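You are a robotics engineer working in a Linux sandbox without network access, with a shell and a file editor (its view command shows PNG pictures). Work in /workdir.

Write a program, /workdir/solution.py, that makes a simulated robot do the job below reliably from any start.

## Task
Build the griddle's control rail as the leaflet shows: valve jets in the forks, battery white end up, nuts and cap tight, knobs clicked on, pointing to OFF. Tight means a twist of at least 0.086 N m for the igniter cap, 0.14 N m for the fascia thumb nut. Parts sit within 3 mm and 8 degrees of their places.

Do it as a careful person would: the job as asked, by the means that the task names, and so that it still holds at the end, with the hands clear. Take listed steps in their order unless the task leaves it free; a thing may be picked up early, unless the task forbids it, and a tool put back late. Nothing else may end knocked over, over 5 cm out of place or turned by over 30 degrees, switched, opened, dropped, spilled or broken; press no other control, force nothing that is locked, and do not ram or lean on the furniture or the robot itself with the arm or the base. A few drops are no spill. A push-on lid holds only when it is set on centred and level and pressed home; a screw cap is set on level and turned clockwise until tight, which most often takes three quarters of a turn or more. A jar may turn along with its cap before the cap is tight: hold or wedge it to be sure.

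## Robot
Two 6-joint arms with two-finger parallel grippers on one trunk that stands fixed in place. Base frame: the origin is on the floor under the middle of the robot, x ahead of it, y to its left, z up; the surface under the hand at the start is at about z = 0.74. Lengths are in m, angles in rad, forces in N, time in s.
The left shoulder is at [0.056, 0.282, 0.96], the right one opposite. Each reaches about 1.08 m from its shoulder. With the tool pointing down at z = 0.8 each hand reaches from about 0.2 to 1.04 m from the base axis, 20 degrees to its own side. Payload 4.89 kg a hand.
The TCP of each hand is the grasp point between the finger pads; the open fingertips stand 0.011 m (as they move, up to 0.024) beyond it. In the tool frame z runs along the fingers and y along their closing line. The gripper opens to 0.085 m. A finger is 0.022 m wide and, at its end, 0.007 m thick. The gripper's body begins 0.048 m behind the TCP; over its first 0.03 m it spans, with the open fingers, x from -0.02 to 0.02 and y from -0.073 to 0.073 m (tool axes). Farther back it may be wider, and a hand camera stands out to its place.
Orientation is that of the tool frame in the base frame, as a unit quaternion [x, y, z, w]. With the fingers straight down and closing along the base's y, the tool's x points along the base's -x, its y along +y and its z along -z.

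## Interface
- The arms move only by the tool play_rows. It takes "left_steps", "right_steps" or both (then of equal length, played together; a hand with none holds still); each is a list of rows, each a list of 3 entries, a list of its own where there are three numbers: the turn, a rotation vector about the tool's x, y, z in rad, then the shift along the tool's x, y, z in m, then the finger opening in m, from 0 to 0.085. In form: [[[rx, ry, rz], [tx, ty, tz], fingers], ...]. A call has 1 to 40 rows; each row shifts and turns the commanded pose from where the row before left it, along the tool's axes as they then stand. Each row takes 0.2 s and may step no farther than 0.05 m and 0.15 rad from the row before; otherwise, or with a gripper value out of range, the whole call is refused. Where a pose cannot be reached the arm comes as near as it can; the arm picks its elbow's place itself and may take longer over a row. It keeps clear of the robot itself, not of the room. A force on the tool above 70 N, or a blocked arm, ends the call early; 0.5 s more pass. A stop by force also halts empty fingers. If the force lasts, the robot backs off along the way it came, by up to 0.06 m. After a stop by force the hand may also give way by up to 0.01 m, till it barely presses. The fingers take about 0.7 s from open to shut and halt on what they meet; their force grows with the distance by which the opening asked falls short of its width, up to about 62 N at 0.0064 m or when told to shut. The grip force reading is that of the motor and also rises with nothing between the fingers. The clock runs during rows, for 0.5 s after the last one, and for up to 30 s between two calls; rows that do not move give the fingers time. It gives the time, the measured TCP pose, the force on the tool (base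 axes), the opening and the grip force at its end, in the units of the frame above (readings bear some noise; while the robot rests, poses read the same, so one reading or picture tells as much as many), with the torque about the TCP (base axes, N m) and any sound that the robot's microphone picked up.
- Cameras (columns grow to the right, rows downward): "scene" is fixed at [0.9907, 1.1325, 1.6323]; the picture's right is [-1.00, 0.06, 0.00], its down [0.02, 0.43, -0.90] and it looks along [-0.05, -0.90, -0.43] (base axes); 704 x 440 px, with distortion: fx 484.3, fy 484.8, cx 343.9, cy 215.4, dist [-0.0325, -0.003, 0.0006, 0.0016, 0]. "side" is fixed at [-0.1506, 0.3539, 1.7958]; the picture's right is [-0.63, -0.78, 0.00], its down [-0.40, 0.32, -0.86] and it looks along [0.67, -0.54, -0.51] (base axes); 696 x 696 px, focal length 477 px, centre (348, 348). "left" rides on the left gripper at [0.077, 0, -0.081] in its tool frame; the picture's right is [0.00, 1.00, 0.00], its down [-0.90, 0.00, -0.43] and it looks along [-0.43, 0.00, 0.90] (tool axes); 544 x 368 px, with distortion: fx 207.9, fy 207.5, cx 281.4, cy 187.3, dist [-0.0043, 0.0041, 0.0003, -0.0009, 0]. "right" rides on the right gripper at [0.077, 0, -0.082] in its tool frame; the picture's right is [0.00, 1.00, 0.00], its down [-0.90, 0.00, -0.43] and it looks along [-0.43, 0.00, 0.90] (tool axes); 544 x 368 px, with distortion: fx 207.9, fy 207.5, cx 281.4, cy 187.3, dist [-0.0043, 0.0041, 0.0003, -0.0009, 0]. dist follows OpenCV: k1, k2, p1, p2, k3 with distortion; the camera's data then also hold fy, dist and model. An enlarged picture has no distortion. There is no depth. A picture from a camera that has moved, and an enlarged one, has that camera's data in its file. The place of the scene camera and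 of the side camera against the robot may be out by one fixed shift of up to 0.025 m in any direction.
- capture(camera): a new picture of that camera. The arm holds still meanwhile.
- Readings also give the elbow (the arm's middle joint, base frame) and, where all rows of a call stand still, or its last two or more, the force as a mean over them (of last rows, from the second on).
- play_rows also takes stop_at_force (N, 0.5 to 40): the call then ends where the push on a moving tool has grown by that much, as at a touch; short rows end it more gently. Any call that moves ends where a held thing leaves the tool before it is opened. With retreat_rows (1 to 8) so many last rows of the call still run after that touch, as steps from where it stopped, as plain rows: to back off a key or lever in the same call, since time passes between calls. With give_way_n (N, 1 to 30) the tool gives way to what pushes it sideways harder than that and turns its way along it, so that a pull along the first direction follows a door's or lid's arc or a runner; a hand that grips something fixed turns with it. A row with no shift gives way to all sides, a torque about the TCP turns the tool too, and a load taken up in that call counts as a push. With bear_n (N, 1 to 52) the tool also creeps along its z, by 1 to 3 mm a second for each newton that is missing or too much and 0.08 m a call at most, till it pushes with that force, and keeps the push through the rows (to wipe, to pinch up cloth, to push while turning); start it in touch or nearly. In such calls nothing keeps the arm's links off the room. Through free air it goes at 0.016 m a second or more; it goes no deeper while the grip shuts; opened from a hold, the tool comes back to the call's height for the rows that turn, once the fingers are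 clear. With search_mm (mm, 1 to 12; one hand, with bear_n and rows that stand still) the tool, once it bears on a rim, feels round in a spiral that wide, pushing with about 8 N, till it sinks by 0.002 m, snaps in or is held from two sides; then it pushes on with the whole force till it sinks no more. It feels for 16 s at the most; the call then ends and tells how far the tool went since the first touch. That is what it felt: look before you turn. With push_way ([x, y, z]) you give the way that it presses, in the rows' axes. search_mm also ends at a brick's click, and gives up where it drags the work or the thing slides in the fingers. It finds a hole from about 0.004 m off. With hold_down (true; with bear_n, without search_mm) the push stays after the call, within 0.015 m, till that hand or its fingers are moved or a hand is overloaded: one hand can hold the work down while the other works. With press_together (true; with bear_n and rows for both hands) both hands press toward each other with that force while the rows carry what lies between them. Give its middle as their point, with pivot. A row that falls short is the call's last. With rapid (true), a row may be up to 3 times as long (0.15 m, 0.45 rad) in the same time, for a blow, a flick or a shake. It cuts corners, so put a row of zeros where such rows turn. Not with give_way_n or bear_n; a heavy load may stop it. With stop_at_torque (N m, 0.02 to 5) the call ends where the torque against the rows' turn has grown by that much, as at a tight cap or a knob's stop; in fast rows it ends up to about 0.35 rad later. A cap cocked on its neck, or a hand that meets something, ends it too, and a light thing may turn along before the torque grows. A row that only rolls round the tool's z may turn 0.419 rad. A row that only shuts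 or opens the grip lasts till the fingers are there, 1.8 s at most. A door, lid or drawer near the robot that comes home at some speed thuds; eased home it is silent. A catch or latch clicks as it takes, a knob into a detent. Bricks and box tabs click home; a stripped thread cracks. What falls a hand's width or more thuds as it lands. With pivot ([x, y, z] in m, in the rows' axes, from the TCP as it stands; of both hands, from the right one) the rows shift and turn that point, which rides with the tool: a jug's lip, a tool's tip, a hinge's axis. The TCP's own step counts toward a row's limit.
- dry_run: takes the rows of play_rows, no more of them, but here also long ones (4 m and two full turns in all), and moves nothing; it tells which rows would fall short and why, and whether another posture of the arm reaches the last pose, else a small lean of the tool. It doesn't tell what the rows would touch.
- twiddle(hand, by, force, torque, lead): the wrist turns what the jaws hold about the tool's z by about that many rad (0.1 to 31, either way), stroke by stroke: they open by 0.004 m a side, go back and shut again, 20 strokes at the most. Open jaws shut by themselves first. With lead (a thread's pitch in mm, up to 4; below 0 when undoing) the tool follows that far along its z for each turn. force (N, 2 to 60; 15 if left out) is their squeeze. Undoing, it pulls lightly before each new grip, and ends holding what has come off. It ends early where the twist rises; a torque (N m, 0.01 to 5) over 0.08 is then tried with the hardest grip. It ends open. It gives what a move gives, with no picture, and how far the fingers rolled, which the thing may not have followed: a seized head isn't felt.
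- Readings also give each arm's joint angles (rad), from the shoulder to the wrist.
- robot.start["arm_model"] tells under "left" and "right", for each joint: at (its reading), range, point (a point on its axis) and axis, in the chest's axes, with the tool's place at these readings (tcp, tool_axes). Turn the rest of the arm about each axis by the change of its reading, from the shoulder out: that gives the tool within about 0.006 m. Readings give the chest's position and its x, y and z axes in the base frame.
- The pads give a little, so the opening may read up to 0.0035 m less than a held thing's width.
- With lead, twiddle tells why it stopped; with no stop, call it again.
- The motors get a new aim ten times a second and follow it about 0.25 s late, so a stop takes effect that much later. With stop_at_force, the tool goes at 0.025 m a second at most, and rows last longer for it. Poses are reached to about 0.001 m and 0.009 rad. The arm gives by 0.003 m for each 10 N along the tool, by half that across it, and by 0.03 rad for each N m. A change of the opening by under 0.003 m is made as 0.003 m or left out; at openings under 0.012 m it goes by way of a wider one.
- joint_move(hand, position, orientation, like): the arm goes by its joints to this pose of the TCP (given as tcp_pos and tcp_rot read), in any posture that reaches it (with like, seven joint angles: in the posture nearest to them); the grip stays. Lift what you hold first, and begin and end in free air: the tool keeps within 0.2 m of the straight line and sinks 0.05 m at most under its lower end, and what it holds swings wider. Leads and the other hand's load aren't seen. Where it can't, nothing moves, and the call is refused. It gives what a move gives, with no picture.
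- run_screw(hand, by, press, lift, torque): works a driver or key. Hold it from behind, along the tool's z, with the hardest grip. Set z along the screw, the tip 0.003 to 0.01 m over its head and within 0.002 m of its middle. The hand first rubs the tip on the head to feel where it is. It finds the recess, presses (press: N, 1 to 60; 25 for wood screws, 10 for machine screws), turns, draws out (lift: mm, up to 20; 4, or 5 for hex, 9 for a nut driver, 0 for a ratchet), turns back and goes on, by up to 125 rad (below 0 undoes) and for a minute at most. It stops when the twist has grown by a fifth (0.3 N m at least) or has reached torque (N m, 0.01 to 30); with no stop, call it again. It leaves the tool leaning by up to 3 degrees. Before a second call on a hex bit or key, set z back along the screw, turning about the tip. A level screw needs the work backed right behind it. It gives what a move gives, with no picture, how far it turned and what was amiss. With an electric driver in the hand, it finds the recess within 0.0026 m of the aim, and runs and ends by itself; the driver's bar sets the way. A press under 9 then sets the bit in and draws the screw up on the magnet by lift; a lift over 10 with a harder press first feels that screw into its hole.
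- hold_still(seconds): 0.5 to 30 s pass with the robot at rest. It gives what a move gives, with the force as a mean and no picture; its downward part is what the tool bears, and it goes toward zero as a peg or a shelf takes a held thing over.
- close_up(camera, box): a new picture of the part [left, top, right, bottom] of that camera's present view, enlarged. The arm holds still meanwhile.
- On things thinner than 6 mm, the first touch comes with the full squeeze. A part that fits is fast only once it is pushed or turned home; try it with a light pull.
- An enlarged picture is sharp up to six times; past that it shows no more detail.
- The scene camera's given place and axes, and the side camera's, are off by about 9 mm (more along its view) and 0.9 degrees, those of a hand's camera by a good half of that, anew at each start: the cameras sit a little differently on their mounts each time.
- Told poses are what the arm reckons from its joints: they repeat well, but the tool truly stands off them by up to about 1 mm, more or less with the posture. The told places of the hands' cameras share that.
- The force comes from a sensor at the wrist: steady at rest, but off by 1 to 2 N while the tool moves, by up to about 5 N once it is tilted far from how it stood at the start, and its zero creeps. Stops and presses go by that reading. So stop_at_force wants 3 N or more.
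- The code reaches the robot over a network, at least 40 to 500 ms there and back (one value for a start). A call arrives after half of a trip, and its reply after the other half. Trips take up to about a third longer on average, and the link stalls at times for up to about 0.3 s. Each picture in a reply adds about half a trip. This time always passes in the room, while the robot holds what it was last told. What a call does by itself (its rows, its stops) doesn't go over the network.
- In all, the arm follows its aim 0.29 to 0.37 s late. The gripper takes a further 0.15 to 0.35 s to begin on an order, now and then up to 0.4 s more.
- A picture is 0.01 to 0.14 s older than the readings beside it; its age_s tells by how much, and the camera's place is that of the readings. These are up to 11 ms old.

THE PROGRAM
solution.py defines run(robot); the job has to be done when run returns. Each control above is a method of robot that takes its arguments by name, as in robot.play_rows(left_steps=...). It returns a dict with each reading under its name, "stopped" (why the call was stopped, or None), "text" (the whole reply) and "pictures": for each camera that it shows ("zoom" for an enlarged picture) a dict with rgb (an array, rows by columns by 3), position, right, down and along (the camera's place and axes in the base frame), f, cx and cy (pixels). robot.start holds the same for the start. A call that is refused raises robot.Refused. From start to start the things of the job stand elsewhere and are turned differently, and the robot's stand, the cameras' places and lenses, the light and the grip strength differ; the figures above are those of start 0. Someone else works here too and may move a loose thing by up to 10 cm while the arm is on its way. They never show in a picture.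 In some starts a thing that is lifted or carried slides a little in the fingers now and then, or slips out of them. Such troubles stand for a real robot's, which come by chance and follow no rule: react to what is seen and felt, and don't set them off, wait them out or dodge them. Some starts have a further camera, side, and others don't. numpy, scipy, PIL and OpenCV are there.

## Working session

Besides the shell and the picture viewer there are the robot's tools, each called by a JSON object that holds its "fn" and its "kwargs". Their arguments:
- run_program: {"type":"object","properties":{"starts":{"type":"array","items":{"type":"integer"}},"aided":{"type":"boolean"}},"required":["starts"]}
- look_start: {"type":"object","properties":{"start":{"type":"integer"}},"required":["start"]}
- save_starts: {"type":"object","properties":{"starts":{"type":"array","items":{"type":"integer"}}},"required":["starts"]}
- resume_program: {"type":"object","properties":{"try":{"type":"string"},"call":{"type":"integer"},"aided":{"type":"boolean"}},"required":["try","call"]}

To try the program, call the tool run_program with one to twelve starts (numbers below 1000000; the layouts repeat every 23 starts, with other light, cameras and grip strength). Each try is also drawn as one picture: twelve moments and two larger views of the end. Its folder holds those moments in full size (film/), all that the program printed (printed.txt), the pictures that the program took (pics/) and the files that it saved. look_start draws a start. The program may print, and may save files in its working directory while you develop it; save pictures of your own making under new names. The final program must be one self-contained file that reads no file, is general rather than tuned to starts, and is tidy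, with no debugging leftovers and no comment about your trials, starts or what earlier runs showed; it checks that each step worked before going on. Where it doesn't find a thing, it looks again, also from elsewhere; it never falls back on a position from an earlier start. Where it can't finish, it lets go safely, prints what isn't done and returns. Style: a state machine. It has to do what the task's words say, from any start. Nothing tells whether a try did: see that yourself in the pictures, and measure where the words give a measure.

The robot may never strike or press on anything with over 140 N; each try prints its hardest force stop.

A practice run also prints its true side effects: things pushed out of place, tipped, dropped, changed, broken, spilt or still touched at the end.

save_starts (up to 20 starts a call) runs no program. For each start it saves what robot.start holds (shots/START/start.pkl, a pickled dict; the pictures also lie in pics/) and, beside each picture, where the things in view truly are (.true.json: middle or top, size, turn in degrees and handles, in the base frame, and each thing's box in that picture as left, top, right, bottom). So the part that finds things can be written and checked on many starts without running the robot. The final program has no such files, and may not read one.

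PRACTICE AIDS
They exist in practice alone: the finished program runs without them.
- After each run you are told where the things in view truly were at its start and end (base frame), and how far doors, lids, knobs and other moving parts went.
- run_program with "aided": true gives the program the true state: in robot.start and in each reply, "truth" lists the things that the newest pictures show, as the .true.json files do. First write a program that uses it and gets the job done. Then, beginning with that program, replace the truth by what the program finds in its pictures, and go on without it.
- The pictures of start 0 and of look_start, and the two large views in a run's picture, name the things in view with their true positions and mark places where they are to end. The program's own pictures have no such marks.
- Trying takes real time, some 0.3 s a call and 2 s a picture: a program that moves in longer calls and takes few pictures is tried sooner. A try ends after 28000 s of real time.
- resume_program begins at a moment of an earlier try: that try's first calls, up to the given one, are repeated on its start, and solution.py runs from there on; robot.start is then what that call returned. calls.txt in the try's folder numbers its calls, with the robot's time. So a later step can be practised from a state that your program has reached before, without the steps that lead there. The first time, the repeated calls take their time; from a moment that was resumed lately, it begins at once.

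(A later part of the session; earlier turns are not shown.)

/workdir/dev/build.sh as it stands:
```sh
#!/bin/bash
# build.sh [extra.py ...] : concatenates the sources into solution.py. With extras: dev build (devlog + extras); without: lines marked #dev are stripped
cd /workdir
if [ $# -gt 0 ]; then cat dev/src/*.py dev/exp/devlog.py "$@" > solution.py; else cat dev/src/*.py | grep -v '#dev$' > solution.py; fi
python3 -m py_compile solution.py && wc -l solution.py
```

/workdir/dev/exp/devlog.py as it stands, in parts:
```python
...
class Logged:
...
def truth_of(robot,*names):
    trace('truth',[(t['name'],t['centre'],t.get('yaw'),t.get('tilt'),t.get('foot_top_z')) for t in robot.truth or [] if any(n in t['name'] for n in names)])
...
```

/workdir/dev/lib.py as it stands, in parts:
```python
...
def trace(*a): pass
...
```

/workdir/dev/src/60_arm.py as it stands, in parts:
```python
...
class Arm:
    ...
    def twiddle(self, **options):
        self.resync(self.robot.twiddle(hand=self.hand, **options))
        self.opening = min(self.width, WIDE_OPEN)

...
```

```bash
cd /workdir; sed -n '/^\[322\] STATE fasten/,/^\[343\]/p' runs/014_start2/log.txt | cut -c1-620 | sed 's/head pan, tilt: \[[^]]*\]//' ; sed -n '/^\[412\] STATE fasten/,/^\[428\]/p' runs/014_start2/log.txt | cut -c1-620| sed 's/head pan, tilt: \[[^]]*\]//'; sed -n '/^\[393\] STATE fasten/,/^\[404\]/p' runs/014_start2/log.txt | cut -c1-420| sed 's/head pan, tilt: \[[^]]*\]//'
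```

```text
[322] STATE fasten
[323]    . 2 r  [ 795.  -308.3  894.2] F [-0.3  0.3  0.4] M [-0.03 -0.04 -0.03] w 0.0216 
[324]    . 2 r  [ 795.2 -308.1  878.1] F [-0.1 -0.1  0.2] M [ 0.02 -0.01 -0.03] w 0.0216 
[325]    . 2 r  [ 795.2 -308.   876.7] F [-0.2  0.1  0.3] M [-0.02 -0.03 -0.03] w 0.0216 
[326]    > 12 r {'stop_at_force': 4} [ 794.8 -308.5  869.7] F [-0.2 -0.8  0.1] M [ 0.01  0.02 -0.02] w 0.0216  | stopped in row 6 (right hand): the force on the tool changed by as much as was asked; the commanded pose now lies on the row's line, as far along as the tool got
[326] touch (13.02, array([-0.2 ,  0.18]), array([-0.02, -0.  ,  0.19]))
[327]    > 4 r {'bear_n': 5, 'push_way': [0.0, -0.0, 1.0]} [ 794.7 -308.8  867.1] F [-0.7 -0.5 -0.1] M [-0.05 -0.02 -0.03] w 0.0216 
[327] bear (10.42, array([-0.3 , -0.12]), array([-0.02, -0.  ,  0.19]))
[328]    * close_up right t=None
[328] truth [('fascia thumb nut', [0.795, -0.309, 0.847], 144.0, 1, [0.84, 0.855]), ('fascia thumb nut', [0.664, -0.011, 0.759], 77.0, 0, [0.752, 0.766])]
[329]    > 4 r {'bear_n': 2, 'push_way': [0.0, -0.0, 1.0]} [ 794.7 -308.6  864.2] F [-0.2 -0.9 -0.2] M [ 0.02  0.   -0.04] w 0.0216 
[330]    > twiddle r {'by': 6.3, 'force': 15, 'torque': 0.19, 'lead': 1.0} [ 794.8 -309.5  862.2] F [0.  0.6 0.7] M [-0.1   0.02 -0.03] w 0.0324  | fingers rolled: 6.301 | strokes: 4
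[330] twiddled (5.52, array([-0.19, -0.66]), array([ 0.32,  0.09, -1.07]))
[331]    * close_up right t=None
[331] truth [('fascia thumb nut', [0.795, -0.309, 0.842], 143.0, 0, [0.835, 0.849]), ('fascia thumb nut', [0.664, -0.011, 0.759], 77.0, 0, [0.752, 0.766])]
[332]    > twiddle r {'by': 6.3, 'force': 15, 'torque': 0.19, 'lead': 1.0} [ 794.1 -309.6  861.3] F [0.4 0.8 0.2] M [-0.1   0.04 -0.03] w 0.0324  | fingers rolled: 6.301 | strokes: 4
[332] twiddled (4.62, array([-0.99, -0.54]), array([ 0.7 ,  0.43, -2.1 ]))
[333]    * close_up right t=None
[333] truth [('fascia thumb nut', [0.795, -0.309, 0.841], 143.0, 0, [0.834, 0.848]), ('fascia thumb nut', [0.664, -0.011, 0.759], 77.0, 0, [0.752, 0.766])]
[334]    > twiddle r {'by': 6.3, 'force': 15, 'torque': 0.19, 'lead': 1.0} [ 795.1 -309.5  860.9] F [-0.1  0.8 -0.2] M [-0.11 -0.02 -0.03] w 0.0324  | fingers rolled: 6.301 | strokes: 4
[334] twiddled (4.23, array([ 0.07, -0.28]), array([ 1.06,  0.4 , -3.13]))
[335]    * close_up right t=None
[335] truth [('fascia thumb nut', [0.795, -0.309, 0.84], 142.0, 0, [0.833, 0.847]), ('fascia thumb nut', [0.664, -0.011, 0.759], 77.0, 0, [0.752, 0.766])]
[336]    > twiddle r {'by': 6.3, 'force': 15, 'torque': 0.19, 'lead': 1.0} [ 794.4 -310.   860. ] F [0.2 0.8 0.7] M [-0.12  0.02 -0.03] w 0.0324  | fingers rolled: 6.301 | strokes: 4
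[336] twiddled (3.34, array([-0.66, -0.4 ]), array([ 1.81,  0.72, -4.51]))
[337]    * close_up right t=None
[337] truth [('fascia thumb nut', [0.795, -0.309, 0.839], 141.0, 0, [0.832, 0.846]), ('fascia thumb nut', [0.664, -0.011, 0.759], 77.0, 0, [0.752, 0.766])]
[338]    > twiddle r {'by': 6.3, 'force': 15, 'torque': 0.19, 'lead': 1.0} [ 794.3 -310.1  858.7] F [-0.1  0.6  0.2] M [-0.11 -0.02 -0.03] w 0.0328  | fingers rolled: 6.301 | strokes: 4
[338] twiddled (2.07, array([-0.93,  0.05]), array([ 2.8 ,  1.46, -5.66]))
[339]    * close_up right t=None
[339] truth [('fascia thumb nut', [0.795, -0.309, 0.838], 140.0, 0, [0.831, 0.845]), ('fascia thumb nut', [0.664, -0.011, 0.759], 77.0, 0, [0.752, 0.766])]
[339] STATE release
[340]    . 1 r  [ 794.3 -310.1  858.7] F [-0.3  0.6  0.5] M [-0.11 -0.04 -0.03] w 0.0416 
[341]    . 4 r  [ 794.5 -313.4  923.9] F [-0.2  0.5  0.2] M [-0.08 -0.03 -0.02] w 0.0416 
[342]    * close_up right t=None
[342] after 0.82 [ 0.1  -0.06  0.03 -0.27 -0.04 -0.2 ]
[342] truth [('fascia thumb nut', [0.795, -0.309, 0.838], 140.0, 0, [0.831, 0.845]), ('fascia thumb nut', [0.664, -0.011, 0.759], 77.0, 0, [0.752, 0.766]), ('gas rail', [0.794, -0.101, 0.798], -90.0, 0, [0.752, 0.844])]
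[342] DONE nut True
[342] SAVED state7.pk
[342] STATE choose
[342] MOVE nut [663.4 -10.2 759.3] yaw -4.9 tilt 0.0 s 0.62 ('left', True, 0.004) [0.7946 0.0813 0.8297]
[342] STATE pick
[343]    . 12 r  [ 480.6 -601.6 1048.8] F [-0.2  0.2  0. ] M [-0.03 -0.04 -0.04] w 0.0416 
[412] STATE fasten
[413]    . 2 r  [ 793.5 -113.3  896.3] F [ 0.1  0.3 -0.2] M [-0.05  0.   -0.03] w 0.0288 
[414]    . 2 r  [ 793.6 -113.   882.7] F [0.1 1.  0.1] M [-0.15  0.01  0.  ] w 0.0288 
[415]    . 2 r  [ 793.6 -112.9  881.4] F [ 0.1  0.4 -0.2] M [-0.07  0.01 -0.03] w 0.0288 
[416]    > 12 r {'stop_at_force': 4} [ 793.6 -113.4  873.5] F [0.2 0.3 0.3] M [-0.06  0.   -0.03] w 0.0288  | stopped in row 7 (right hand): the force on the tool changed by as much as was asked; the commanded pose now lies on the row's line, as far along as the tool got
[416] touch (11.35, array([-0.17, -0.14]), array([-0.04, -0.15,  0.1 ]))
[417]    > 4 r {'bear_n': 5, 'push_way': [0.00198, 0.00026, 1.0]} [ 793.8 -113.7  867.8] F [-0.2 -1.1  3.2] M [-0.13 -0.03 -0.05] w 0.0288 
[417] bear (5.65, array([-0.01, -0.57]), array([-0.28, -0.07,  0.1 ]))
[418]    * close_up right t=None
[418] truth [('igniter cap', [0.794, -0.114, 0.852], 69.0, 0, [0.838, 0.866])]
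[419]    > 4 r {'bear_n': 2, 'push_way': [-0.00052, 0.00397, 0.99999]} [ 793.8 -113.8  867.8] F [-0.2 -0.7  0.8] M [-0.05 -0.07 -0.05] w 0.0288 
[420]    > twiddle r {'by': 6.3, 'force': 15, 'torque': 0.12, 'lead': 2.0} [ 793.7 -113.7  866.2] F [ 0.   0.4 -0.1] M [-0.07 -0.01 -0.04] w 0.0424  | fingers rolled: 6.301 | strokes: 4
[420] twiddled (4.05, array([-0.25, -0.4 ]), array([ 0.03,  0.2 , -1.29]))
[421]    * close_up right t=None
[421] truth [('igniter cap', [0.794, -0.114, 0.85], 68.0, 0, [0.836, 0.864])]
[422]    > twiddle r {'by': 6.3, 'force': 15, 'torque': 0.12, 'lead': 2.0} [ 794.5 -114.   864.6] F [-0.1  0.5  0.5] M [-0.1  -0.04 -0.04] w 0.0424  | fingers rolled: 6.301 | strokes: 4
[422] twiddled (2.45, array([ 0.44, -0.71]), array([ 0.  ,  0.43, -2.22]))
[423]    * close_up right t=None
[423] truth [('igniter cap', [0.794, -0.114, 0.848], 68.0, 0, [0.834, 0.862])]
[424]    > twiddle r {'by': 6.3, 'force': 15, 'torque': 0.12, 'lead': 2.0} [ 794.3 -114.   864.7] F [0. 1. 0.] M [-0.14 -0.02 -0.04] w 0.0424  | fingers rolled: 0.157 | strokes: 2 | stopped: the twist at the wrist rose to the torque asked for
[424] twiddled (2.55, array([ 0.44, -0.54]), array([  0.24,   0.36, -18.4 ]))
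[425]    * close_up right t=None
[425] truth [('igniter cap', [0.794, -0.114, 0.848], 50.0, 0, [0.834, 0.862])]
[425] STATE release
[426]    . 1 r  [ 794.3 -114.   864.7] F [0.1 1.  0.1] M [-0.14  0.   -0.04] w 0.0516 
[427]    . 4 r  [ 794.7 -113.6  930. ] F [-0.2  0.7  0.3] M [-0.09 -0.03 -0.05] w 0.0516 
[428]    * close_up right t=None
[393] STATE fasten
[394]    . 3 r  [ 802.9 -110.8  935.3] F [0.2 1.4 0. ] M [-0.21  0.01  0.  ] w 0.014 
[395]    . 2 r  [ 802.9 -111.   919.4] F [0.1 1.2 0.2] M [-0.18 -0.01 -0.02] w 0.014 
[396]    . 2 r  [ 802.9 -111.   918.3] F [ 0.4  1.2 -0.7] M [-0.18  0.06 -0.01] w 0.014 
[397]    > 20 r {'stop_at_force': 4} [ 803.2 -111.   903.5] F [ 0.8  0.8 -0.1] M [-0.12  0.1  -0.03] w 0.014  | stopped in row 11 (right hand): the force on the tool changed by as much as was asked; the commanded pose now lies on the row's line, as far along as the tool got
[398]    * close_up right t=None
[398] hold 0.4 False [ 0.02 -0.    0.51  0.01  0.02 -0.3 ]
[398] hold 0.44 True [-0.05 14.43  0.07  1.12 -0.08 -0.03]
[398] height (40.42, array([-6.58, -1.94]), array([-3.47, 13.98, -0.38]))
[399]    > 3 r {'bear_n': 5, 'push_way': [-0.22105, 0.00759, 0.97523], 'search_mm': 3} [ 804.2 -109.5  877.7] F [-0.2  0.5  0.3] M [-0.09  0.   -0.05] w 0.014 the right tool went since the first touch: [0.0007, 0.0015, -0.0192] |  | stopped in row 3 (right hand): it sank and bears again, or is held from two sides; the commanded pose is now the measured one
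[400]    > 5 r {'bear_n': 2, 'push_way': [-0.1969, 0.02395, 0.98013]} [ 804.2 -109.5  877.4] F [-0.2  0.4  0.5] M [-0.07 -0.02 -0.05] w 0.014 
[400] height (13.93, array([-3.78, -0.93]), array([-3.96, 12.41, -1.22]))
[400] STATE release
[401]    . 1 r  [ 804.2 -109.5  877.3] F [0.6 1.  0.6] M [-0.14  0.08 -0.04] w 0.0232 
[402]    . 4 r  [ 816.1 -104.6  940.6] F [ 0.1  0.5 -0.2] M [-0.06  0.01 -0.04] w 0.0232 
[403]    * close_up right t=None
[403] after 0.37 [-0.05  0.07 -0.    0.48  0.31  0.09]
[403] truth [('igniter battery', [0.793, -0.114, 0.829], 168.0, 0, [0.804, 0.854]), ('gas rail', [0.794, -0.101, 0.798], -90.0, 0, [0.752, 0.844])]
[403] DONE battery False
[403] SAVED state9.pk
[403] STATE choose
[403] MOVE cap [ 605.8 -161.2  754. ] yaw 3.2 tilt 0.0 s 0.84 ('right', True, 0.004) [ 0.7927 -0.1138  0.8307]
[403] STATE pick
[404]    . 7 r  [ 606.  -161.7  834.8] F [0.6 0.4 0. ] M [-0.04  0.07 -0.03] w 0.0404 
```

```bash
cd /workdir; ls runs/014_start2 | head -80 | tr '\n' ' '; sed -n '325,345p' runs/014_start2/calls.txt | cut -c1-200; ls start0/pics; cat runs/014_start2/printed.txt | tail -20
```

```text
after_184.jpg after_202.jpg after_222.jpg after_256.jpg after_289.jpg after_313.jpg after_342.jpg after_372.jpg after_403.jpg after_428.jpg after_450.jpg after_472.jpg after_494.jpg after_516.jpg calls.txt film film.png log.txt on_328.jpg on_358.jpg on_418.jpg pics present_175.jpg present_193.jpg present_213.jpg present_231.jpg present_244.jpg present_280.jpg present_304.jpg present_322.jpg present_352.jpg present_382.jpg present_393.jpg present_412.jpg present_437.jpg present_459.jpg present_481.jpg present_503.jpg printed.txt refound_168.jpg refound_186.jpg refound_206.jpg refound_224.jpg refound_258.jpg refound_273.jpg refound_297.jpg refound_315.jpg refound_345.jpg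 refound_375.jpg refound_405.jpg refound_430.jpg refound_452.jpg refound_474.jpg refound_496.jpg solution.py state1.pk state10.pk state11.pk state12.pk state13.pk state14.pk state2.pk state3.pk state4.pk state5.pk state6.pk state7.pk state8.pk state9.pk tw_331.jpg tw_333.jpg tw_335.jpg tw_337.jpg tw_339.jpg tw_361.jpg tw_363.jpg tw_365.jpg tw_367.jpg tw_369.jpg tw_421.jpg 325 667.3 s play_rows
326 669.4 s play_rows
327 671.1 s play_rows
328 671.4 s close_up
329 673.3 s play_rows
330 702.5 s twiddle
331 702.9 s close_up
332 733.1 s twiddle
333 733.4 s close_up
334 763.1 s twiddle
335 763.4 s close_up
336 792.9 s twiddle
337 793.2 s close_up
338 823.4 s twiddle
339 823.7 s close_up
340 825.4 s play_rows
341 827.1 s play_rows
342 827.4 s close_up
343 831.1 s play_rows
344 835.2 s play_rows
345 835.5 s close_up
000_left.json
000_left.png
000_right.json
000_right.png
000_scene.json
000_scene.png
000_side.json
000_side.png
look_round: the rail was not seen clearly
look_round: the rail was not seen clearly
The control rail is built.
```

```bash
cd /workdir; cat > dev/exp/e6.py <<'EOF'

def run(robot):
    robot = Logged(robot)
    h='right'
    def rows(n,roll,op,**k): return robot.play_rows(right_steps=[[[0,0,roll],[0,0,0],op]]*n,**k)
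    r=robot.twiddle(hand=h,by=25,force=15,torque=0.19,lead=1.0)
    r=robot.close_up(camera=h,box=[180,100,380,235]); truth_of(robot,'nut')
    r=rows(1,0,0.0); r=rows(3,0,0.0); trace('M0',r['right_moment'],r['right_joint angles'][-1])
    for i in range(40):
        r=robot.play_rows(right_steps=[[[0,0,0.035],[0,0,0],0.0]]+[[[0,0,0],[0,0,0],0.0]]*3)
        trace('M',i,r['right_moment'],r['right_joint angles'][-1], 'heard' in r['text'] and r['text'][r['text'].index('heard'):][:40])
        if i%5==4:
            r=robot.close_up(camera=h,box=[180,100,380,235]); truth_of(robot,'nut')
    r=rows(1,0,0.04)
EOF
dev/build.sh dev/exp/e6.py
```

```text
2484 solution.py
```

{"fn": "resume_program", "kwargs": {"try": "014_start2", "call": 339, "aided": true}}

```text
start 2: the program ran to its end; ended at 941 s after 53 calls; force stops 0; side effects: none; picture: runs/015_start2/film.png
truly, at the start (base frame, m): gas valve middle [0.894, 0.22, 0.783], turned 30.0 degrees; gas valve middle [0.711, 0.277, 0.783], turned -176.0 degrees; gas valve middle [0.693, 0.104, 0.783], turned -55.0 degrees; gas valve middle [0.774, 0.275, 0.783], turned 21.0 degrees; igniter barrel middle [0.712, -0.026, 0.778], turned 55.0 degrees; igniter battery middle [0.708, -0.1, 0.777], turned 168.0 degrees; control fascia middle [0.925, -0.115, 0.757], turned -90.0 degrees; burner knob middle [0.662, -0.521, 0.765], turned -147.0 degrees; burner knob middle [0.703, -0.331, 0.765], turned -41.0 degrees; burner knob middle [0.876, -0.508, 0.765], turned -52.0 degrees; burner knob middle [0.919, -0.447, 0.765], turned 166.0 degrees; igniter cap middle [0.606, -0.162, 0.754], turned 72.0 degrees; fascia thumb nut middle [0.626, -0.086, 0.747], turned 157.0 degrees; fascia thumb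 nut middle [0.664, -0.011, 0.759], turned 77.0 degrees
truly, at the end (base frame, m): gas valve middle [0.81, 0.03, 0.823], turned -90.0 degrees; gas valve middle [0.81, -0.194, 0.823], turned -90.0 degrees; gas valve middle [0.81, -0.259, 0.823], turned -90.0 degrees; gas valve middle [0.81, -0.035, 0.823], turned -90.0 degrees; igniter barrel middle [0.795, -0.115, 0.818], turned 1.0 degrees; igniter battery middle [0.708, -0.1, 0.777], turned 168.0 degrees; control fascia middle [0.796, -0.115, 0.824], turned -90.0 degrees; burner knob middle [0.662, -0.521, 0.765], turned -147.0 degrees; burner knob middle [0.703, -0.331, 0.765], turned -41.0 degrees; burner knob middle [0.876, -0.508, 0.765], turned -52.0 degrees; burner knob middle [0.919, -0.447, 0.765], turned 166.0 degrees; igniter cap middle [0.606, -0.162, 0.754], turned 72.0 degrees; fascia thumb nut middle [0.795, -0.31, 0.837], turned 1.0 degrees; fascia thumb nut middle [0.664, -0.011, 0.759], turned 77.0 degrees; gas rail middle [0.795, -0.102, 0.798], turned -90.0 degrees; griddle board middle [0.81, -0.115, 0.753], turned -90.0 degrees
```

```bash
cd /workdir; grep -v '   \. ' runs/015_start2/log.txt | sed 's/head pan, tilt: \[[^]]*\]//' | cut -c1-260; cat runs/015_start2/printed.txt
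```

```text
[1]    > twiddle r {'by': 25, 'force': 15, 'torque': 0.19, 'lead': 1.0} [ 795.  -311.3  857.3] F [ 0.5  0.9 -0.1] M [-0.13  0.06 -0.03] w 0.0328  | fingers rolled: 7.959 | strokes: 5 | stopped: the twist at the wrist rose to the torque asked for
[2]    * close_up right t=None
[2] truth [('fascia thumb nut', [0.795, -0.309, 0.837], 23.0, 0, [0.83, 0.844]), ('fascia thumb nut', [0.664, -0.011, 0.759], 77.0, 0, [0.752, 0.766])]
[4] M0 [-0.07, 0.07, -0.06] 1.141
[5] M 0 [-0.06, 0.02, 0.07] 1.169 False
[6] M 1 [-0.29, 0.28, 0.1] 1.204 False
[7] M 2 [-0.16, 0.2, 0.09] 1.237 False
[8] M 3 [-0.04, -0.02, 0.11] 1.271 False
[9] M 4 [-0.05, 0.29, 0.09] 1.309 False
[10]    * close_up right t=None
[10] truth [('fascia thumb nut', [0.795, -0.309, 0.837], 20.0, 0, [0.83, 0.844]), ('fascia thumb nut', [0.664, -0.011, 0.759], 77.0, 0, [0.752, 0.766])]
[11] M 5 [-0.08, 0.1, 0.11] 1.342 False
[12] M 6 [-0.1, 0.03, 0.11] 1.374 False
[13] M 7 [-0.06, 0.03, 0.15] 1.41 False
[14] M 8 [-0.05, 0.25, 0.14] 1.445 False
[15] M 9 [0.0, -0.15, 0.13] 1.48 False
[16]    * close_up right t=None
[16] truth [('fascia thumb nut', [0.795, -0.309, 0.837], 15.0, 0, [0.83, 0.844]), ('fascia thumb nut', [0.664, -0.011, 0.759], 77.0, 0, [0.752, 0.766])]
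[17] M 10 [0.01, 0.12, 0.06] 1.517 False
[18] M 11 [-0.02, -0.14, 0.15] 1.555 False
[19] M 12 [-0.14, 0.1, 0.06] 1.588 False
[20] M 13 [-0.09, -0.1, 0.19] 1.621 False
[21] M 14 [-0.04, -0.1, 0.16] 1.655 False
[22]    * close_up right t=None
[22] truth [('fascia thumb nut', [0.795, -0.309, 0.837], 13.0, 0, [0.83, 0.844]), ('fascia thumb nut', [0.664, -0.011, 0.759], 77.0, 0, [0.752, 0.766])]
[23] M 15 [-0.05, 0.3, 0.16] 1.691 False
[24] M 16 [-0.12, -0.25, 0.16] 1.724 False
[25] M 17 [-0.16, 0.12, 0.14] 1.765 False
[26] M 18 [0.05, 0.2, 0.16] 1.794 False
[27] M 19 [-0.1, -0.15, 0.2] 1.831 False
[28]    * close_up right t=None
[28] truth [('fascia thumb nut', [0.795, -0.309, 0.837], 9.0, 0, [0.83, 0.844]), ('fascia thumb nut', [0.664, -0.011, 0.759], 77.0, 0, [0.752, 0.766])]
[29] M 20 [-0.01, 0.18, 0.19] 1.862 False
[30] M 21 [-0.15, 0.0, 0.18] 1.904 False
[31] M 22 [-0.12, -0.07, 0.2] 1.937 False
[32] M 23 [-0.12, -0.34, 0.19] 1.967 False
[33] M 24 [-0.08, -0.16, 0.14] 2.009 False
[34]    * close_up right t=None
[34] truth [('fascia thumb nut', [0.795, -0.309, 0.837], 6.0, 0, [0.83, 0.844]), ('fascia thumb nut', [0.664, -0.011, 0.759], 77.0, 0, [0.752, 0.766])]
[35] M 25 [-0.07, -0.19, 0.16] 2.04 False
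[36] M 26 [0.07, 0.07, 0.17] 2.073 False
[37] M 27 [-0.13, -0.28, 0.17] 2.114 False
[38] M 28 [0.0, -0.03, 0.24] 2.145 False
[39] M 29 [-0.09, -0.14, 0.18] 2.182 False
[40]    * close_up right t=None
[40] truth [('fascia thumb nut', [0.795, -0.309, 0.837], 3.0, 0, [0.83, 0.844]), ('fascia thumb nut', [0.664, -0.011, 0.759], 77.0, 0, [0.752, 0.766])]
[41] M 30 [-0.01, -0.21, 0.13] 2.215 False
[42] M 31 [-0.39, -0.3, 0.16] 2.255 False
[43] M 32 [-0.2, -0.21, 0.2] 2.292 False
[44] M 33 [-0.34, -0.4, 0.08] 2.325 False
[45] M 34 [-0.2, -0.29, 0.12] 2.363 False
[46]    * close_up right t=None
[46] truth [('fascia thumb nut', [0.795, -0.31, 0.837], 2.0, 0, [0.83, 0.844]), ('fascia thumb nut', [0.664, -0.011, 0.759], 77.0, 0, [0.752, 0.766])]
[47] M 35 [-0.44, -0.27, 0.11] 2.393 False
[48] M 36 [-0.26, -0.25, 0.15] 2.428 False
[49] M 37 [-0.07, -0.2, 0.2] 2.464 False
[50] M 38 [-0.13, -0.15, 0.14] 2.499 False
[51] M 39 [-0.08, 0.01, 0.12] 2.536 False
[52]    * close_up right t=None
[52] truth [('fascia thumb nut', [0.795, -0.31, 0.837], 1.0, 0, [0.83, 0.844]), ('fascia thumb nut', [0.664, -0.011, 0.759], 77.0, 0, [0.752, 0.766])]
```

```bash
cd /workdir; sed -n 5,40p runs/015_start2/log.txt | grep '   \. ' | sed 's/head pan, tilt: \[[^]]*\]//' | cut -c1-200; cat > dev/exp/e6.py <<'EOF'

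def run(robot):
    robot = Logged(robot)
    h='right'
    def rows(n,roll,op,**k): return robot.play_rows(right_steps=[[[0,0,roll],[0,0,0],op]]*n,**k)
    r=rows(3,0,0.0424); trace('Mopen',r['right_moment'],r['right_joint angles'][-1])
    r=rows(1,0,0.0); r=rows(3,0,0.0); trace('M0',r['right_moment'],r['right_joint angles'][-1])
    for i in range(40):
        r=robot.play_rows(right_steps=[[[0,0,0.035],[0,0,0],0.0]]+[[[0,0,0],[0,0,0],0.0]]*3)
        trace('M',i,r['right_moment'],r['right_joint angles'][-1], 'heard' in r['text'] and r['text'][r['text'].index('heard'):][:40])
        if i%4==3:
            r=robot.close_up(camera=h,box=[180,100,380,235]); truth_of(robot,'cap')
    r=rows(1,0,0.05)
EOF
dev/build.sh dev/exp/e6.py
```

```text
[4]    . 3 r  [ 795.  -311.3  857.3] F [-0.3  0.4  1.1] M [-0.07  0.07 -0.06] w 0.022 
[5]    . 4 r  [ 795.1 -311.4  857.3] F [-1.   0.6  1.2] M [-0.06  0.02  0.07] w 0.022 
[6]    . 4 r  [ 795.  -311.4  857.3] F [0.7 0.8 0.6] M [-0.29  0.28  0.1 ] w 0.022 
[7]    . 4 r  [ 795.  -311.4  857.3] F [2.6 0.4 0.4] M [-0.16  0.2   0.09] w 0.022 
[8]    . 4 r  [ 795.  -311.3  857.3] F [-1.8  0.5  2.2] M [-0.04 -0.02  0.11] w 0.0216 
[9]    . 4 r  [ 794.9 -311.3  857.2] F [0.2 0.6 1.4] M [-0.05  0.29  0.09] w 0.0216 
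[11]    . 4 r  [ 794.9 -311.3  857.2] F [2.1 0.2 0.1] M [-0.08  0.1   0.11] w 0.022 
[12]    . 4 r  [ 794.8 -311.3  857.2] F [2.  0.6 0.2] M [-0.1   0.03  0.11] w 0.022 
[13]    . 4 r  [ 794.8 -311.3  857.2] F [-1.2  0.2  1.9] M [-0.06  0.03  0.15] w 0.022 
[14]    . 4 r  [ 794.8 -311.2  857.2] F [0.2 0.4 0.6] M [-0.05  0.25  0.14] w 0.022 
[15]    . 4 r  [ 794.7 -311.2  857.2] F [0.7 0.3 0. ] M [ 0.   -0.15  0.13] w 0.022 
[17]    . 4 r  [ 794.6 -311.1  857.2] F [-1.4  0.3  0.8] M [0.01 0.12 0.06] w 0.022 
[18]    . 4 r  [ 794.5 -311.1  857.2] F [-0.6  0.5 -0.5] M [-0.02 -0.14  0.15] w 0.022 
[19]    . 4 r  [ 794.6 -311.1  857.2] F [2.3 0.  0.1] M [-0.14  0.1   0.06] w 0.022 
[20]    . 4 r  [ 794.6 -311.1  857.2] F [-1.1  0.8  0.9] M [-0.09 -0.1   0.19] w 0.022 
[21]    . 4 r  [ 794.5 -311.   857.2] F [-2.2  0.5  2. ] M [-0.04 -0.1   0.16] w 0.022 
2483 solution.py
```

{"fn": "resume_program", "kwargs": {"try": "014_start2", "call": 425, "aided": true}}

```text
start 2: the program ran to its end; ended at 1260 s after 54 calls; force stops 0; side effects: none; picture: runs/016_start2/film.png
truly, at the start (base frame, m): gas valve middle [0.894, 0.22, 0.783], turned 30.0 degrees; gas valve middle [0.711, 0.277, 0.783], turned -176.0 degrees; gas valve middle [0.693, 0.104, 0.783], turned -55.0 degrees; gas valve middle [0.774, 0.275, 0.783], turned 21.0 degrees; igniter barrel middle [0.712, -0.026, 0.778], turned 55.0 degrees; igniter battery middle [0.708, -0.1, 0.777], turned 168.0 degrees; control fascia middle [0.925, -0.115, 0.757], turned -90.0 degrees; burner knob middle [0.662, -0.521, 0.765], turned -147.0 degrees; burner knob middle [0.703, -0.331, 0.765], turned -41.0 degrees; burner knob middle [0.876, -0.508, 0.765], turned -52.0 degrees; burner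 knob middle [0.919, -0.447, 0.765], turned 166.0 degrees; igniter cap middle [0.606, -0.162, 0.754], turned 72.0 degrees; fascia thumb nut middle [0.626, -0.086, 0.747], turned 157.0 degrees; fascia thumb nut middle [0.664, -0.011, 0.759], turned 77.0 degrees
truly, at the end (base frame, m): gas valve middle [0.809, 0.03, 0.823], turned -90.0 degrees; gas valve middle [0.809, -0.194, 0.823], turned -90.0 degrees; gas valve middle [0.809, -0.259, 0.823], turned -90.0 degrees; gas valve middle [0.809, -0.034, 0.823], turned -90.0 degrees; igniter barrel middle [0.794, -0.114, 0.818], turned -2.0 degrees; igniter battery middle [0.794, -0.114, 0.829], turned 166.0 degrees; control fascia middle [0.795, -0.114, 0.824], turned -90.0 degrees; burner knob middle [0.662, -0.52, 0.765], turned -147.0 degrees; burner knob middle [0.703, -0.331, 0.765], turned -41.0 degrees; burner knob middle [0.876, -0.508, 0.765], turned -52.0 degrees; burner knob middle [0.919, -0.447, 0.765], turned 166.0 degrees; igniter cap middle [0.794, -0.114, 0.848], turned -2.0 degrees; fascia thumb nut middle [0.794, -0.309, 0.838], turned 140.0 degrees; fascia thumb nut middle [0.794, 0.081, 0.838], turned 80.0 degrees; gas rail middle [0.794, -0.101, 0.798], turned -90.0 degrees; griddle board middle [0.81, -0.115, 0.753], turned -90.0 degrees
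```

```bash
cd /workdir; grep -v '   [.*] ' runs/016_start2/log.txt | sed 's/head pan, tilt: \[[^]]*\]//' | cut -c1-200; cat runs/016_start2/printed.txt
```

```text
[1] Mopen [-0.11, 0.0, -0.04] 0.283
[3] M0 [-0.14, 0.03, -0.04] 0.283
[4] M 0 [-0.09, 0.06, -0.04] 0.316 False
[5] M 1 [-0.11, 0.02, 0.01] 0.346 False
[6] M 2 [-0.02, -0.04, 0.12] 0.379 False
[7] M 3 [-0.08, -0.02, 0.15] 0.414 False
[8] truth [('igniter cap', [0.794, -0.114, 0.848], 43.0, 0, [0.834, 0.862])]
[9] M 4 [-0.06, -0.02, 0.16] 0.445 False
[10] M 5 [-0.05, 0.03, 0.19] 0.485 False
[11] M 6 [-0.07, 0.03, 0.22] 0.518 False
[12] M 7 [-0.05, -0.06, 0.23] 0.548 False
[13] truth [('igniter cap', [0.794, -0.114, 0.848], 35.0, 0, [0.834, 0.862])]
[14] M 8 [-0.02, -0.03, 0.26] 0.585 False
[15] M 9 [-0.09, 0.02, 0.27] 0.623 False
[16] M 10 [-0.12, -0.01, 0.28] 0.656 False
[17] M 11 [-0.08, -0.04, 0.29] 0.691 False
[18] truth [('igniter cap', [0.794, -0.114, 0.848], 27.0, 0, [0.834, 0.862])]
[19] M 12 [-0.17, 0.03, 0.32] 0.726 False
[20] M 13 [-0.09, -0.02, 0.34] 0.759 False
[21] M 14 [-0.01, -0.01, 0.34] 0.792 False
[22] M 15 [-0.05, 0.02, 0.37] 0.829 False
[23] truth [('igniter cap', [0.794, -0.114, 0.848], 19.0, 0, [0.834, 0.862])]
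[24] M 16 [-0.11, -0.05, 0.36] 0.862 False
[25] M 17 [-0.14, -0.14, 0.4] 0.894 False
[26] M 18 [-0.1, -0.1, 0.42] 0.93 False
[27] M 19 [-0.1, -0.07, 0.43] 0.963 False
[28] truth [('igniter cap', [0.794, -0.114, 0.848], 12.0, 0, [0.834, 0.862])]
[29] M 20 [-0.11, -0.07, 0.42] 1.0 False
[30] M 21 [-0.04, -0.05, 0.45] 1.035 False
[31] M 22 [-0.09, -0.01, 0.47] 1.07 False
[32] M 23 [-0.18, -0.12, 0.47] 1.103 False
[33] truth [('igniter cap', [0.794, -0.114, 0.848], 5.0, 0, [0.834, 0.862])]
[34] M 24 [-0.09, -0.03, 0.5] 1.143 False
[35] M 25 [-0.11, 0.01, 0.49] 1.175 False
[36] M 26 [-0.08, 0.01, 0.52] 1.213 False
[37] M 27 [-0.08, 0.01, 0.52] 1.248 False
[38] truth [('igniter cap', [0.794, -0.114, 0.848], 0.0, 0, [0.834, 0.862])]
[39] M 28 [-0.08, -0.02, 0.52] 1.279 False
[40] M 29 [-0.09, -0.01, 0.44] 1.318 False
[41] M 30 [-0.09, 0.0, 0.47] 1.347 False
[42] M 31 [-0.08, -0.04, 0.5] 1.388 False
[43] truth [('igniter cap', [0.794, -0.114, 0.848], 0.0, 0, [0.834, 0.862])]
[44] M 32 [-0.11, -0.09, 0.51] 1.424 False
[45] M 33 [-0.04, 0.0, 0.51] 1.452 False
[46] M 34 [-0.03, -0.06, 0.53] 1.489 False
[47] M 35 [-0.1, -0.04, 0.55] 1.524 False
[48] truth [('igniter cap', [0.794, -0.114, 0.848], -2.0, 0, [0.834, 0.862])]
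[49] M 36 [-0.06, -0.03, 0.5] 1.562 False
[50] M 37 [-0.05, -0.03, 0.49] 1.597 False
[51] M 38 [-0.04, -0.02, 0.47] 1.632 False
[52] M 39 [-0.01, -0.01, 0.52] 1.662 False
[53] truth [('igniter cap', [0.794, -0.114, 0.848], -3.0, 0, [0.834, 0.862])]
```

```bash
cd /workdir; cat > dev/exp/e6.py <<'EOF'

def run(robot):
    robot = Logged(robot)
    h='right'
    def rows(n,roll,op,**k): return robot.play_rows(right_steps=[[[0,0,roll],[0,0,0],op]]*n,**k)
    def T():
        r=robot.close_up(camera=h,box=[180,100,380,235]); trace('yaw',[t['yaw'] for t in robot.truth if 'nut' in t['name'] and t['centre'][2]>0.8])
    r=robot.twiddle(hand=h,by=7.2,force=15,lead=1.0); T()
    r=rows(3,0,0.0328); trace('Mopen',r['right_moment'],r['right_joint angles'][-1])
    r=rows(1,0,0.0); r=rows(3,0,0.0); trace('M0',r['right_moment'],r['right_joint angles'][-1])
    for i in range(24):
        r=robot.play_rows(right_steps=[[[0,0,0.07],[0,0,0],0.0]]+[[[0,0,0],[0,0,0],0.0]]*3)
        m=[r['right_moment'][2]]+[robot.hold_still(seconds=0.5)['right_moment'][2] for _ in range(2)]
        trace('M',i,m,r['right_joint angles'][-1], r['right_opening'], 'heard' in r['text'] and r['text'][r['text'].index('heard'):][:40])
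        if i%2==1: T()
    r=rows(1,0,0.033)
    r=rows(4,-0.4,0.033)
    r=robot.twiddle(hand=h,by=6,force=15,torque=0.3,lead=1.0); T()
    r=robot.twiddle(hand=h,by=6,force=60,torque=0.4,lead=1.0); T()
EOF
dev/build.sh dev/exp/e6.py
```

```text
2489 solution.py
```

{"fn": "resume_program", "kwargs": {"try": "014_start2", "call": 339, "aided": true}}

```text
start 2: the program ran to its end; ended at 1025 s after 95 calls; force stops 0; side effects: none; picture: runs/017_start2/film.png
truly, at the start (base frame, m): gas valve middle [0.894, 0.22, 0.783], turned 30.0 degrees; gas valve middle [0.711, 0.277, 0.783], turned -176.0 degrees; gas valve middle [0.693, 0.104, 0.783], turned -55.0 degrees; gas valve middle [0.774, 0.275, 0.783], turned 21.0 degrees; igniter barrel middle [0.712, -0.026, 0.778], turned 55.0 degrees; igniter battery middle [0.708, -0.1, 0.777], turned 168.0 degrees; control fascia middle [0.925, -0.115, 0.757], turned -90.0 degrees; burner knob middle [0.662, -0.521, 0.765], turned -147.0 degrees; burner knob middle [0.703, -0.331, 0.765], turned -41.0 degrees; burner knob middle [0.876, -0.508, 0.765], turned -52.0 degrees; burner knob middle [0.919, -0.447, 0.765], turned 166.0 degrees; igniter cap middle [0.606, -0.162, 0.754], turned 72.0 degrees; fascia thumb nut middle [0.626, -0.086, 0.747], turned 157.0 degrees; fascia thumb nut middle [0.664, -0.011, 0.759], turned 77.0 degrees
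truly, at the end (base frame, m): gas valve middle [0.81, 0.03, 0.823], turned -90.0 degrees; gas valve middle [0.81, -0.194, 0.823], turned -90.0 degrees; gas valve middle [0.809, -0.259, 0.823], turned -90.0 degrees; gas valve middle [0.81, -0.035, 0.823], turned -90.0 degrees; igniter barrel middle [0.795, -0.115, 0.818], turned 1.0 degrees; igniter battery middle [0.708, -0.1, 0.777], turned 168.0 degrees; control fascia middle [0.795, -0.115, 0.824], turned -90.0 degrees; burner knob middle [0.662, -0.521, 0.765], turned -147.0 degrees; burner knob middle [0.703, -0.331, 0.765], turned -41.0 degrees; burner knob middle [0.876, -0.508, 0.765], turned -52.0 degrees; burner knob middle [0.919, -0.447, 0.765], turned 166.0 degrees; igniter cap middle [0.606, -0.162, 0.754], turned 72.0 degrees; fascia thumb nut middle [0.795, -0.31, 0.837], turned 4.0 degrees; fascia thumb nut middle [0.664, -0.011, 0.759], turned 77.0 degrees; gas rail middle [0.795, -0.102, 0.798], turned -90.0 degrees; griddle board middle [0.81, -0.115, 0.753], turned -90.0 degrees
```

```bash
cd /workdir; grep -v '   [.*] \|hold_still' runs/017_start2/log.txt | sed 's/head pan, tilt: \[[^]]*\]//' | cut -c1-300; cat runs/017_start2/printed.txt
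```

```text
[1]    > twiddle r {'by': 7.2, 'force': 15, 'lead': 1.0} [ 794.9 -310.4  857.8] F [-0.3  0.2 -0.5] M [-0.03 -0.05 -0.02] w 0.0324  | fingers rolled: 7.191 | strokes: 4
[2] yaw [87.0]
[3] Mopen [0.0, 0.03, -0.02] 0.969
[5] M0 [-0.04, 0.07, -0.03] 0.969
[8] M 0 [0.0, -0.01, 0.0] 1.035 0.022 False
[11] M 1 [-0.03, -0.02, 0.0] 1.105 0.022 False
[12] yaw [79.0]
[15] M 2 [-0.02, 0.0, 0.0] 1.169 0.022 False
[18] M 3 [0.0, 0.02, 0.01] 1.243 0.022 False
[19] yaw [71.0]
[22] M 4 [-0.01, -0.02, -0.01] 1.311 0.022 False
[25] M 5 [-0.04, -0.02, -0.01] 1.381 0.022 False
[26] yaw [63.0]
[29] M 6 [-0.03, -0.04, -0.03] 1.457 0.022 False
[32] M 7 [0.01, 0.0, 0.0] 1.525 0.022 False
[33] yaw [55.0]
[36] M 8 [-0.02, -0.02, -0.03] 1.593 0.022 False
[39] M 9 [0.01, 0.0, 0.0] 1.665 0.022 False
[40] yaw [47.0]
[43] M 10 [-0.03, -0.02, -0.03] 1.731 0.022 False
[46] M 11 [0.03, -0.02, 0.02] 1.805 0.022 False
[47] yaw [39.0]
[50] M 12 [0.03, 0.03, -0.01] 1.873 0.022 False
[53] M 13 [0.04, 0.06, 0.06] 1.941 0.022 False
[54] yaw [32.0]
[57] M 14 [0.05, 0.01, 0.04] 2.014 0.022 False
[60] M 15 [0.1, -0.02, 0.05] 2.08 0.022 False
[61] yaw [24.0]
[64] M 16 [0.12, 0.08, 0.07] 2.152 0.022 False
[67] M 17 [0.14, 0.08, 0.01] 2.224 0.022 False
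[68] yaw [17.0]
[71] M 18 [0.08, 0.08, -0.02] 2.29 0.022 False
[74] M 19 [0.1, -0.02, 0.01] 2.363 0.022 False
[75] yaw [14.0]
[78] M 20 [0.16, -0.01, 0.01] 2.433 0.022 False
[81] M 21 [0.18, 0.0, -0.01] 2.499 0.022 False
[82] yaw [13.0]
[85] M 22 [0.1, 0.05, 0.06] 2.573 0.022 False
[88] M 23 [0.19, 0.19, -0.01] 2.641 0.022 False
[89] yaw [9.0]
[92]    > twiddle r {'by': 6, 'force': 15, 'torque': 0.3, 'lead': 1.0} [ 795.3 -310.5  857.7] F [0.3 0.3 0. ] M [-0.08  0.02 -0.05] w 0.0324  | fingers rolled: 0.0 | strokes: 2 | stopped: the twist at the wrist rose to the torque asked for
[93] yaw [8.0]
[94]    > twiddle r {'by': 6, 'force': 60, 'torque': 0.4, 'lead': 1.0} [ 795.2 -309.9  857.8] F [-0.1  0.   0.3] M [-0.03 -0.02 -0.05] w 0.0328  | fingers rolled: 1.606 | strokes: 5 | stopped: the twist at the wrist rose to the torque asked for
[95] yaw [4.0]
```

```bash
cd /workdir; cat > dev/exp/e6.py <<'EOF'

def run(robot):
    robot = Logged(robot)
    h='right'
    def rows(n,roll,op,**k): return robot.play_rows(right_steps=[[[0,0,roll],[0,0,0],op]]*n,**k)
    def T():
        r=robot.close_up(camera=h,box=[180,100,380,235]); trace('yaw',[t['yaw'] for t in robot.truth if 'nut' in t['name'] and t['centre'][2]>0.8])
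    r=robot.twiddle(hand=h,by=9,force=15,lead=1.0); T()
    for speed,n in ((0.05,16),(0.05,16),(0.1,8),(0.1,8),(0.2,4),(0.2,4),(0.4,2),(0.4,2),(0.4,4)):
        r=rows(4,-speed*n/4,0.0328)
        r=rows(1,0,0.0); trace('shut',r['right_finger_force'],r['right_moment'][2])
        r=rows(n,speed,0.0); trace('M',speed,n,r['right_moment'],r['right_joint angles'][-1], 'heard' in r['text'] and r['text'][r['text'].index('heard'):][:40])
        r=rows(1,0,0.0328); T()
EOF
dev/build.sh dev/exp/e6.py
```

```text
2483 solution.py
```

{"fn": "resume_program", "kwargs": {"try": "014_start2", "call": 339, "aided": true}}

```text
start 2: the program ran to its end; ended at 951 s after 47 calls; force stops 0; side effects: none; picture: runs/018_start2/film.png
truly, at the start (base frame, m): gas valve middle [0.894, 0.22, 0.783], turned 30.0 degrees; gas valve middle [0.711, 0.277, 0.783], turned -176.0 degrees; gas valve middle [0.693, 0.104, 0.783], turned -55.0 degrees; gas valve middle [0.774, 0.275, 0.783], turned 21.0 degrees; igniter barrel middle [0.712, -0.026, 0.778], turned 55.0 degrees; igniter battery middle [0.708, -0.1, 0.777], turned 168.0 degrees; control fascia middle [0.925, -0.115, 0.757], turned -90.0 degrees; burner knob middle [0.662, -0.521, 0.765], turned -147.0 degrees; burner knob middle [0.703, -0.331, 0.765], turned -41.0 degrees; burner knob middle [0.876, -0.508, 0.765], turned -52.0 degrees; burner knob middle [0.919, -0.447, 0.765], turned 166.0 degrees; igniter cap middle [0.606, -0.162, 0.754], turned 72.0 degrees; fascia thumb nut middle [0.626, -0.086, 0.747], turned 157.0 degrees; fascia thumb nut middle [0.664, -0.011, 0.759], turned 77.0 degrees
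truly, at the end (base frame, m): gas valve middle [0.81, 0.03, 0.823], turned -90.0 degrees; gas valve middle [0.81, -0.194, 0.823], turned -90.0 degrees; gas valve middle [0.809, -0.259, 0.823], turned -90.0 degrees; gas valve middle [0.809, -0.035, 0.823], turned -90.0 degrees; igniter barrel middle [0.794, -0.115, 0.818], turned 1.0 degrees; igniter battery middle [0.708, -0.1, 0.777], turned 168.0 degrees; control fascia middle [0.795, -0.115, 0.824], turned -90.0 degrees; burner knob middle [0.662, -0.521, 0.765], turned -147.0 degrees; burner knob middle [0.703, -0.331, 0.765], turned -41.0 degrees; burner knob middle [0.876, -0.508, 0.765], turned -52.0 degrees; burner knob middle [0.919, -0.447, 0.765], turned 166.0 degrees; igniter cap middle [0.606, -0.162, 0.754], turned 72.0 degrees; fascia thumb nut middle [0.795, -0.31, 0.837], turned 0.0 degrees; fascia thumb nut middle [0.664, -0.011, 0.759], turned 77.0 degrees; gas rail middle [0.795, -0.102, 0.798], turned -90.0 degrees; griddle board middle [0.81, -0.115, 0.753], turned -90.0 degrees
```

```bash
cd /workdir; grep -v '   [.*] \|hold_still' runs/018_start2/log.txt | sed 's/head pan, tilt: \[[^]]*\]//' | cut -c1-300; cat runs/018_start2/printed.txt
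```

```text
[1]    > twiddle r {'by': 9, 'force': 15, 'lead': 1.0} [ 794.8 -310.2  857.6] F [0.  0.1 0.2] M [-0.03  0.   -0.01] w 0.0332  | fingers rolled: 8.378 | strokes: 7 | stopped: it turns too hard, or the strokes slip, at about 0.43 N m
[2] yaw [17.0]
[4] shut 59.3 -0.03
[5] M 0.05 16 [-0.36, 0.03, 0.21] -0.058 False
[7] yaw [7.0]
[9] shut 59.5 -0.06
[10] M 0.05 16 [-0.33, 0.02, 0.19] -0.059 False
[12] yaw [5.0]
[14] shut 59.1 -0.03
[15] M 0.1 8 [-0.18, -0.06, 0.17] -0.061 False
[17] yaw [4.0]
[19] shut 58.8 -0.02
[20] M 0.1 8 [-0.32, -0.06, 0.17] -0.058 False
[22] yaw [3.0]
[24] shut 58.2 -0.03
[25] M 0.2 4 [-0.2, -0.06, 0.22] -0.061 False
[27] yaw [3.0]
[29] shut 58.5 -0.02
[30] M 0.2 4 [-0.24, 0.06, 0.23] -0.058 False
[32] yaw [2.0]
[34] shut 57.9 -0.04
[35] M 0.4 2 [-0.16, -0.03, 0.27] -0.065 False
[37] yaw [2.0]
[39] shut 58.8 -0.03
[40] M 0.4 2 [-0.35, -0.13, 0.26] -0.061 False
[42] yaw [1.0]
[44] shut 58.6 -0.03
[45] M 0.4 4 [-0.32, -0.03, 0.27] -0.065 False
[47] yaw [0.0]
```

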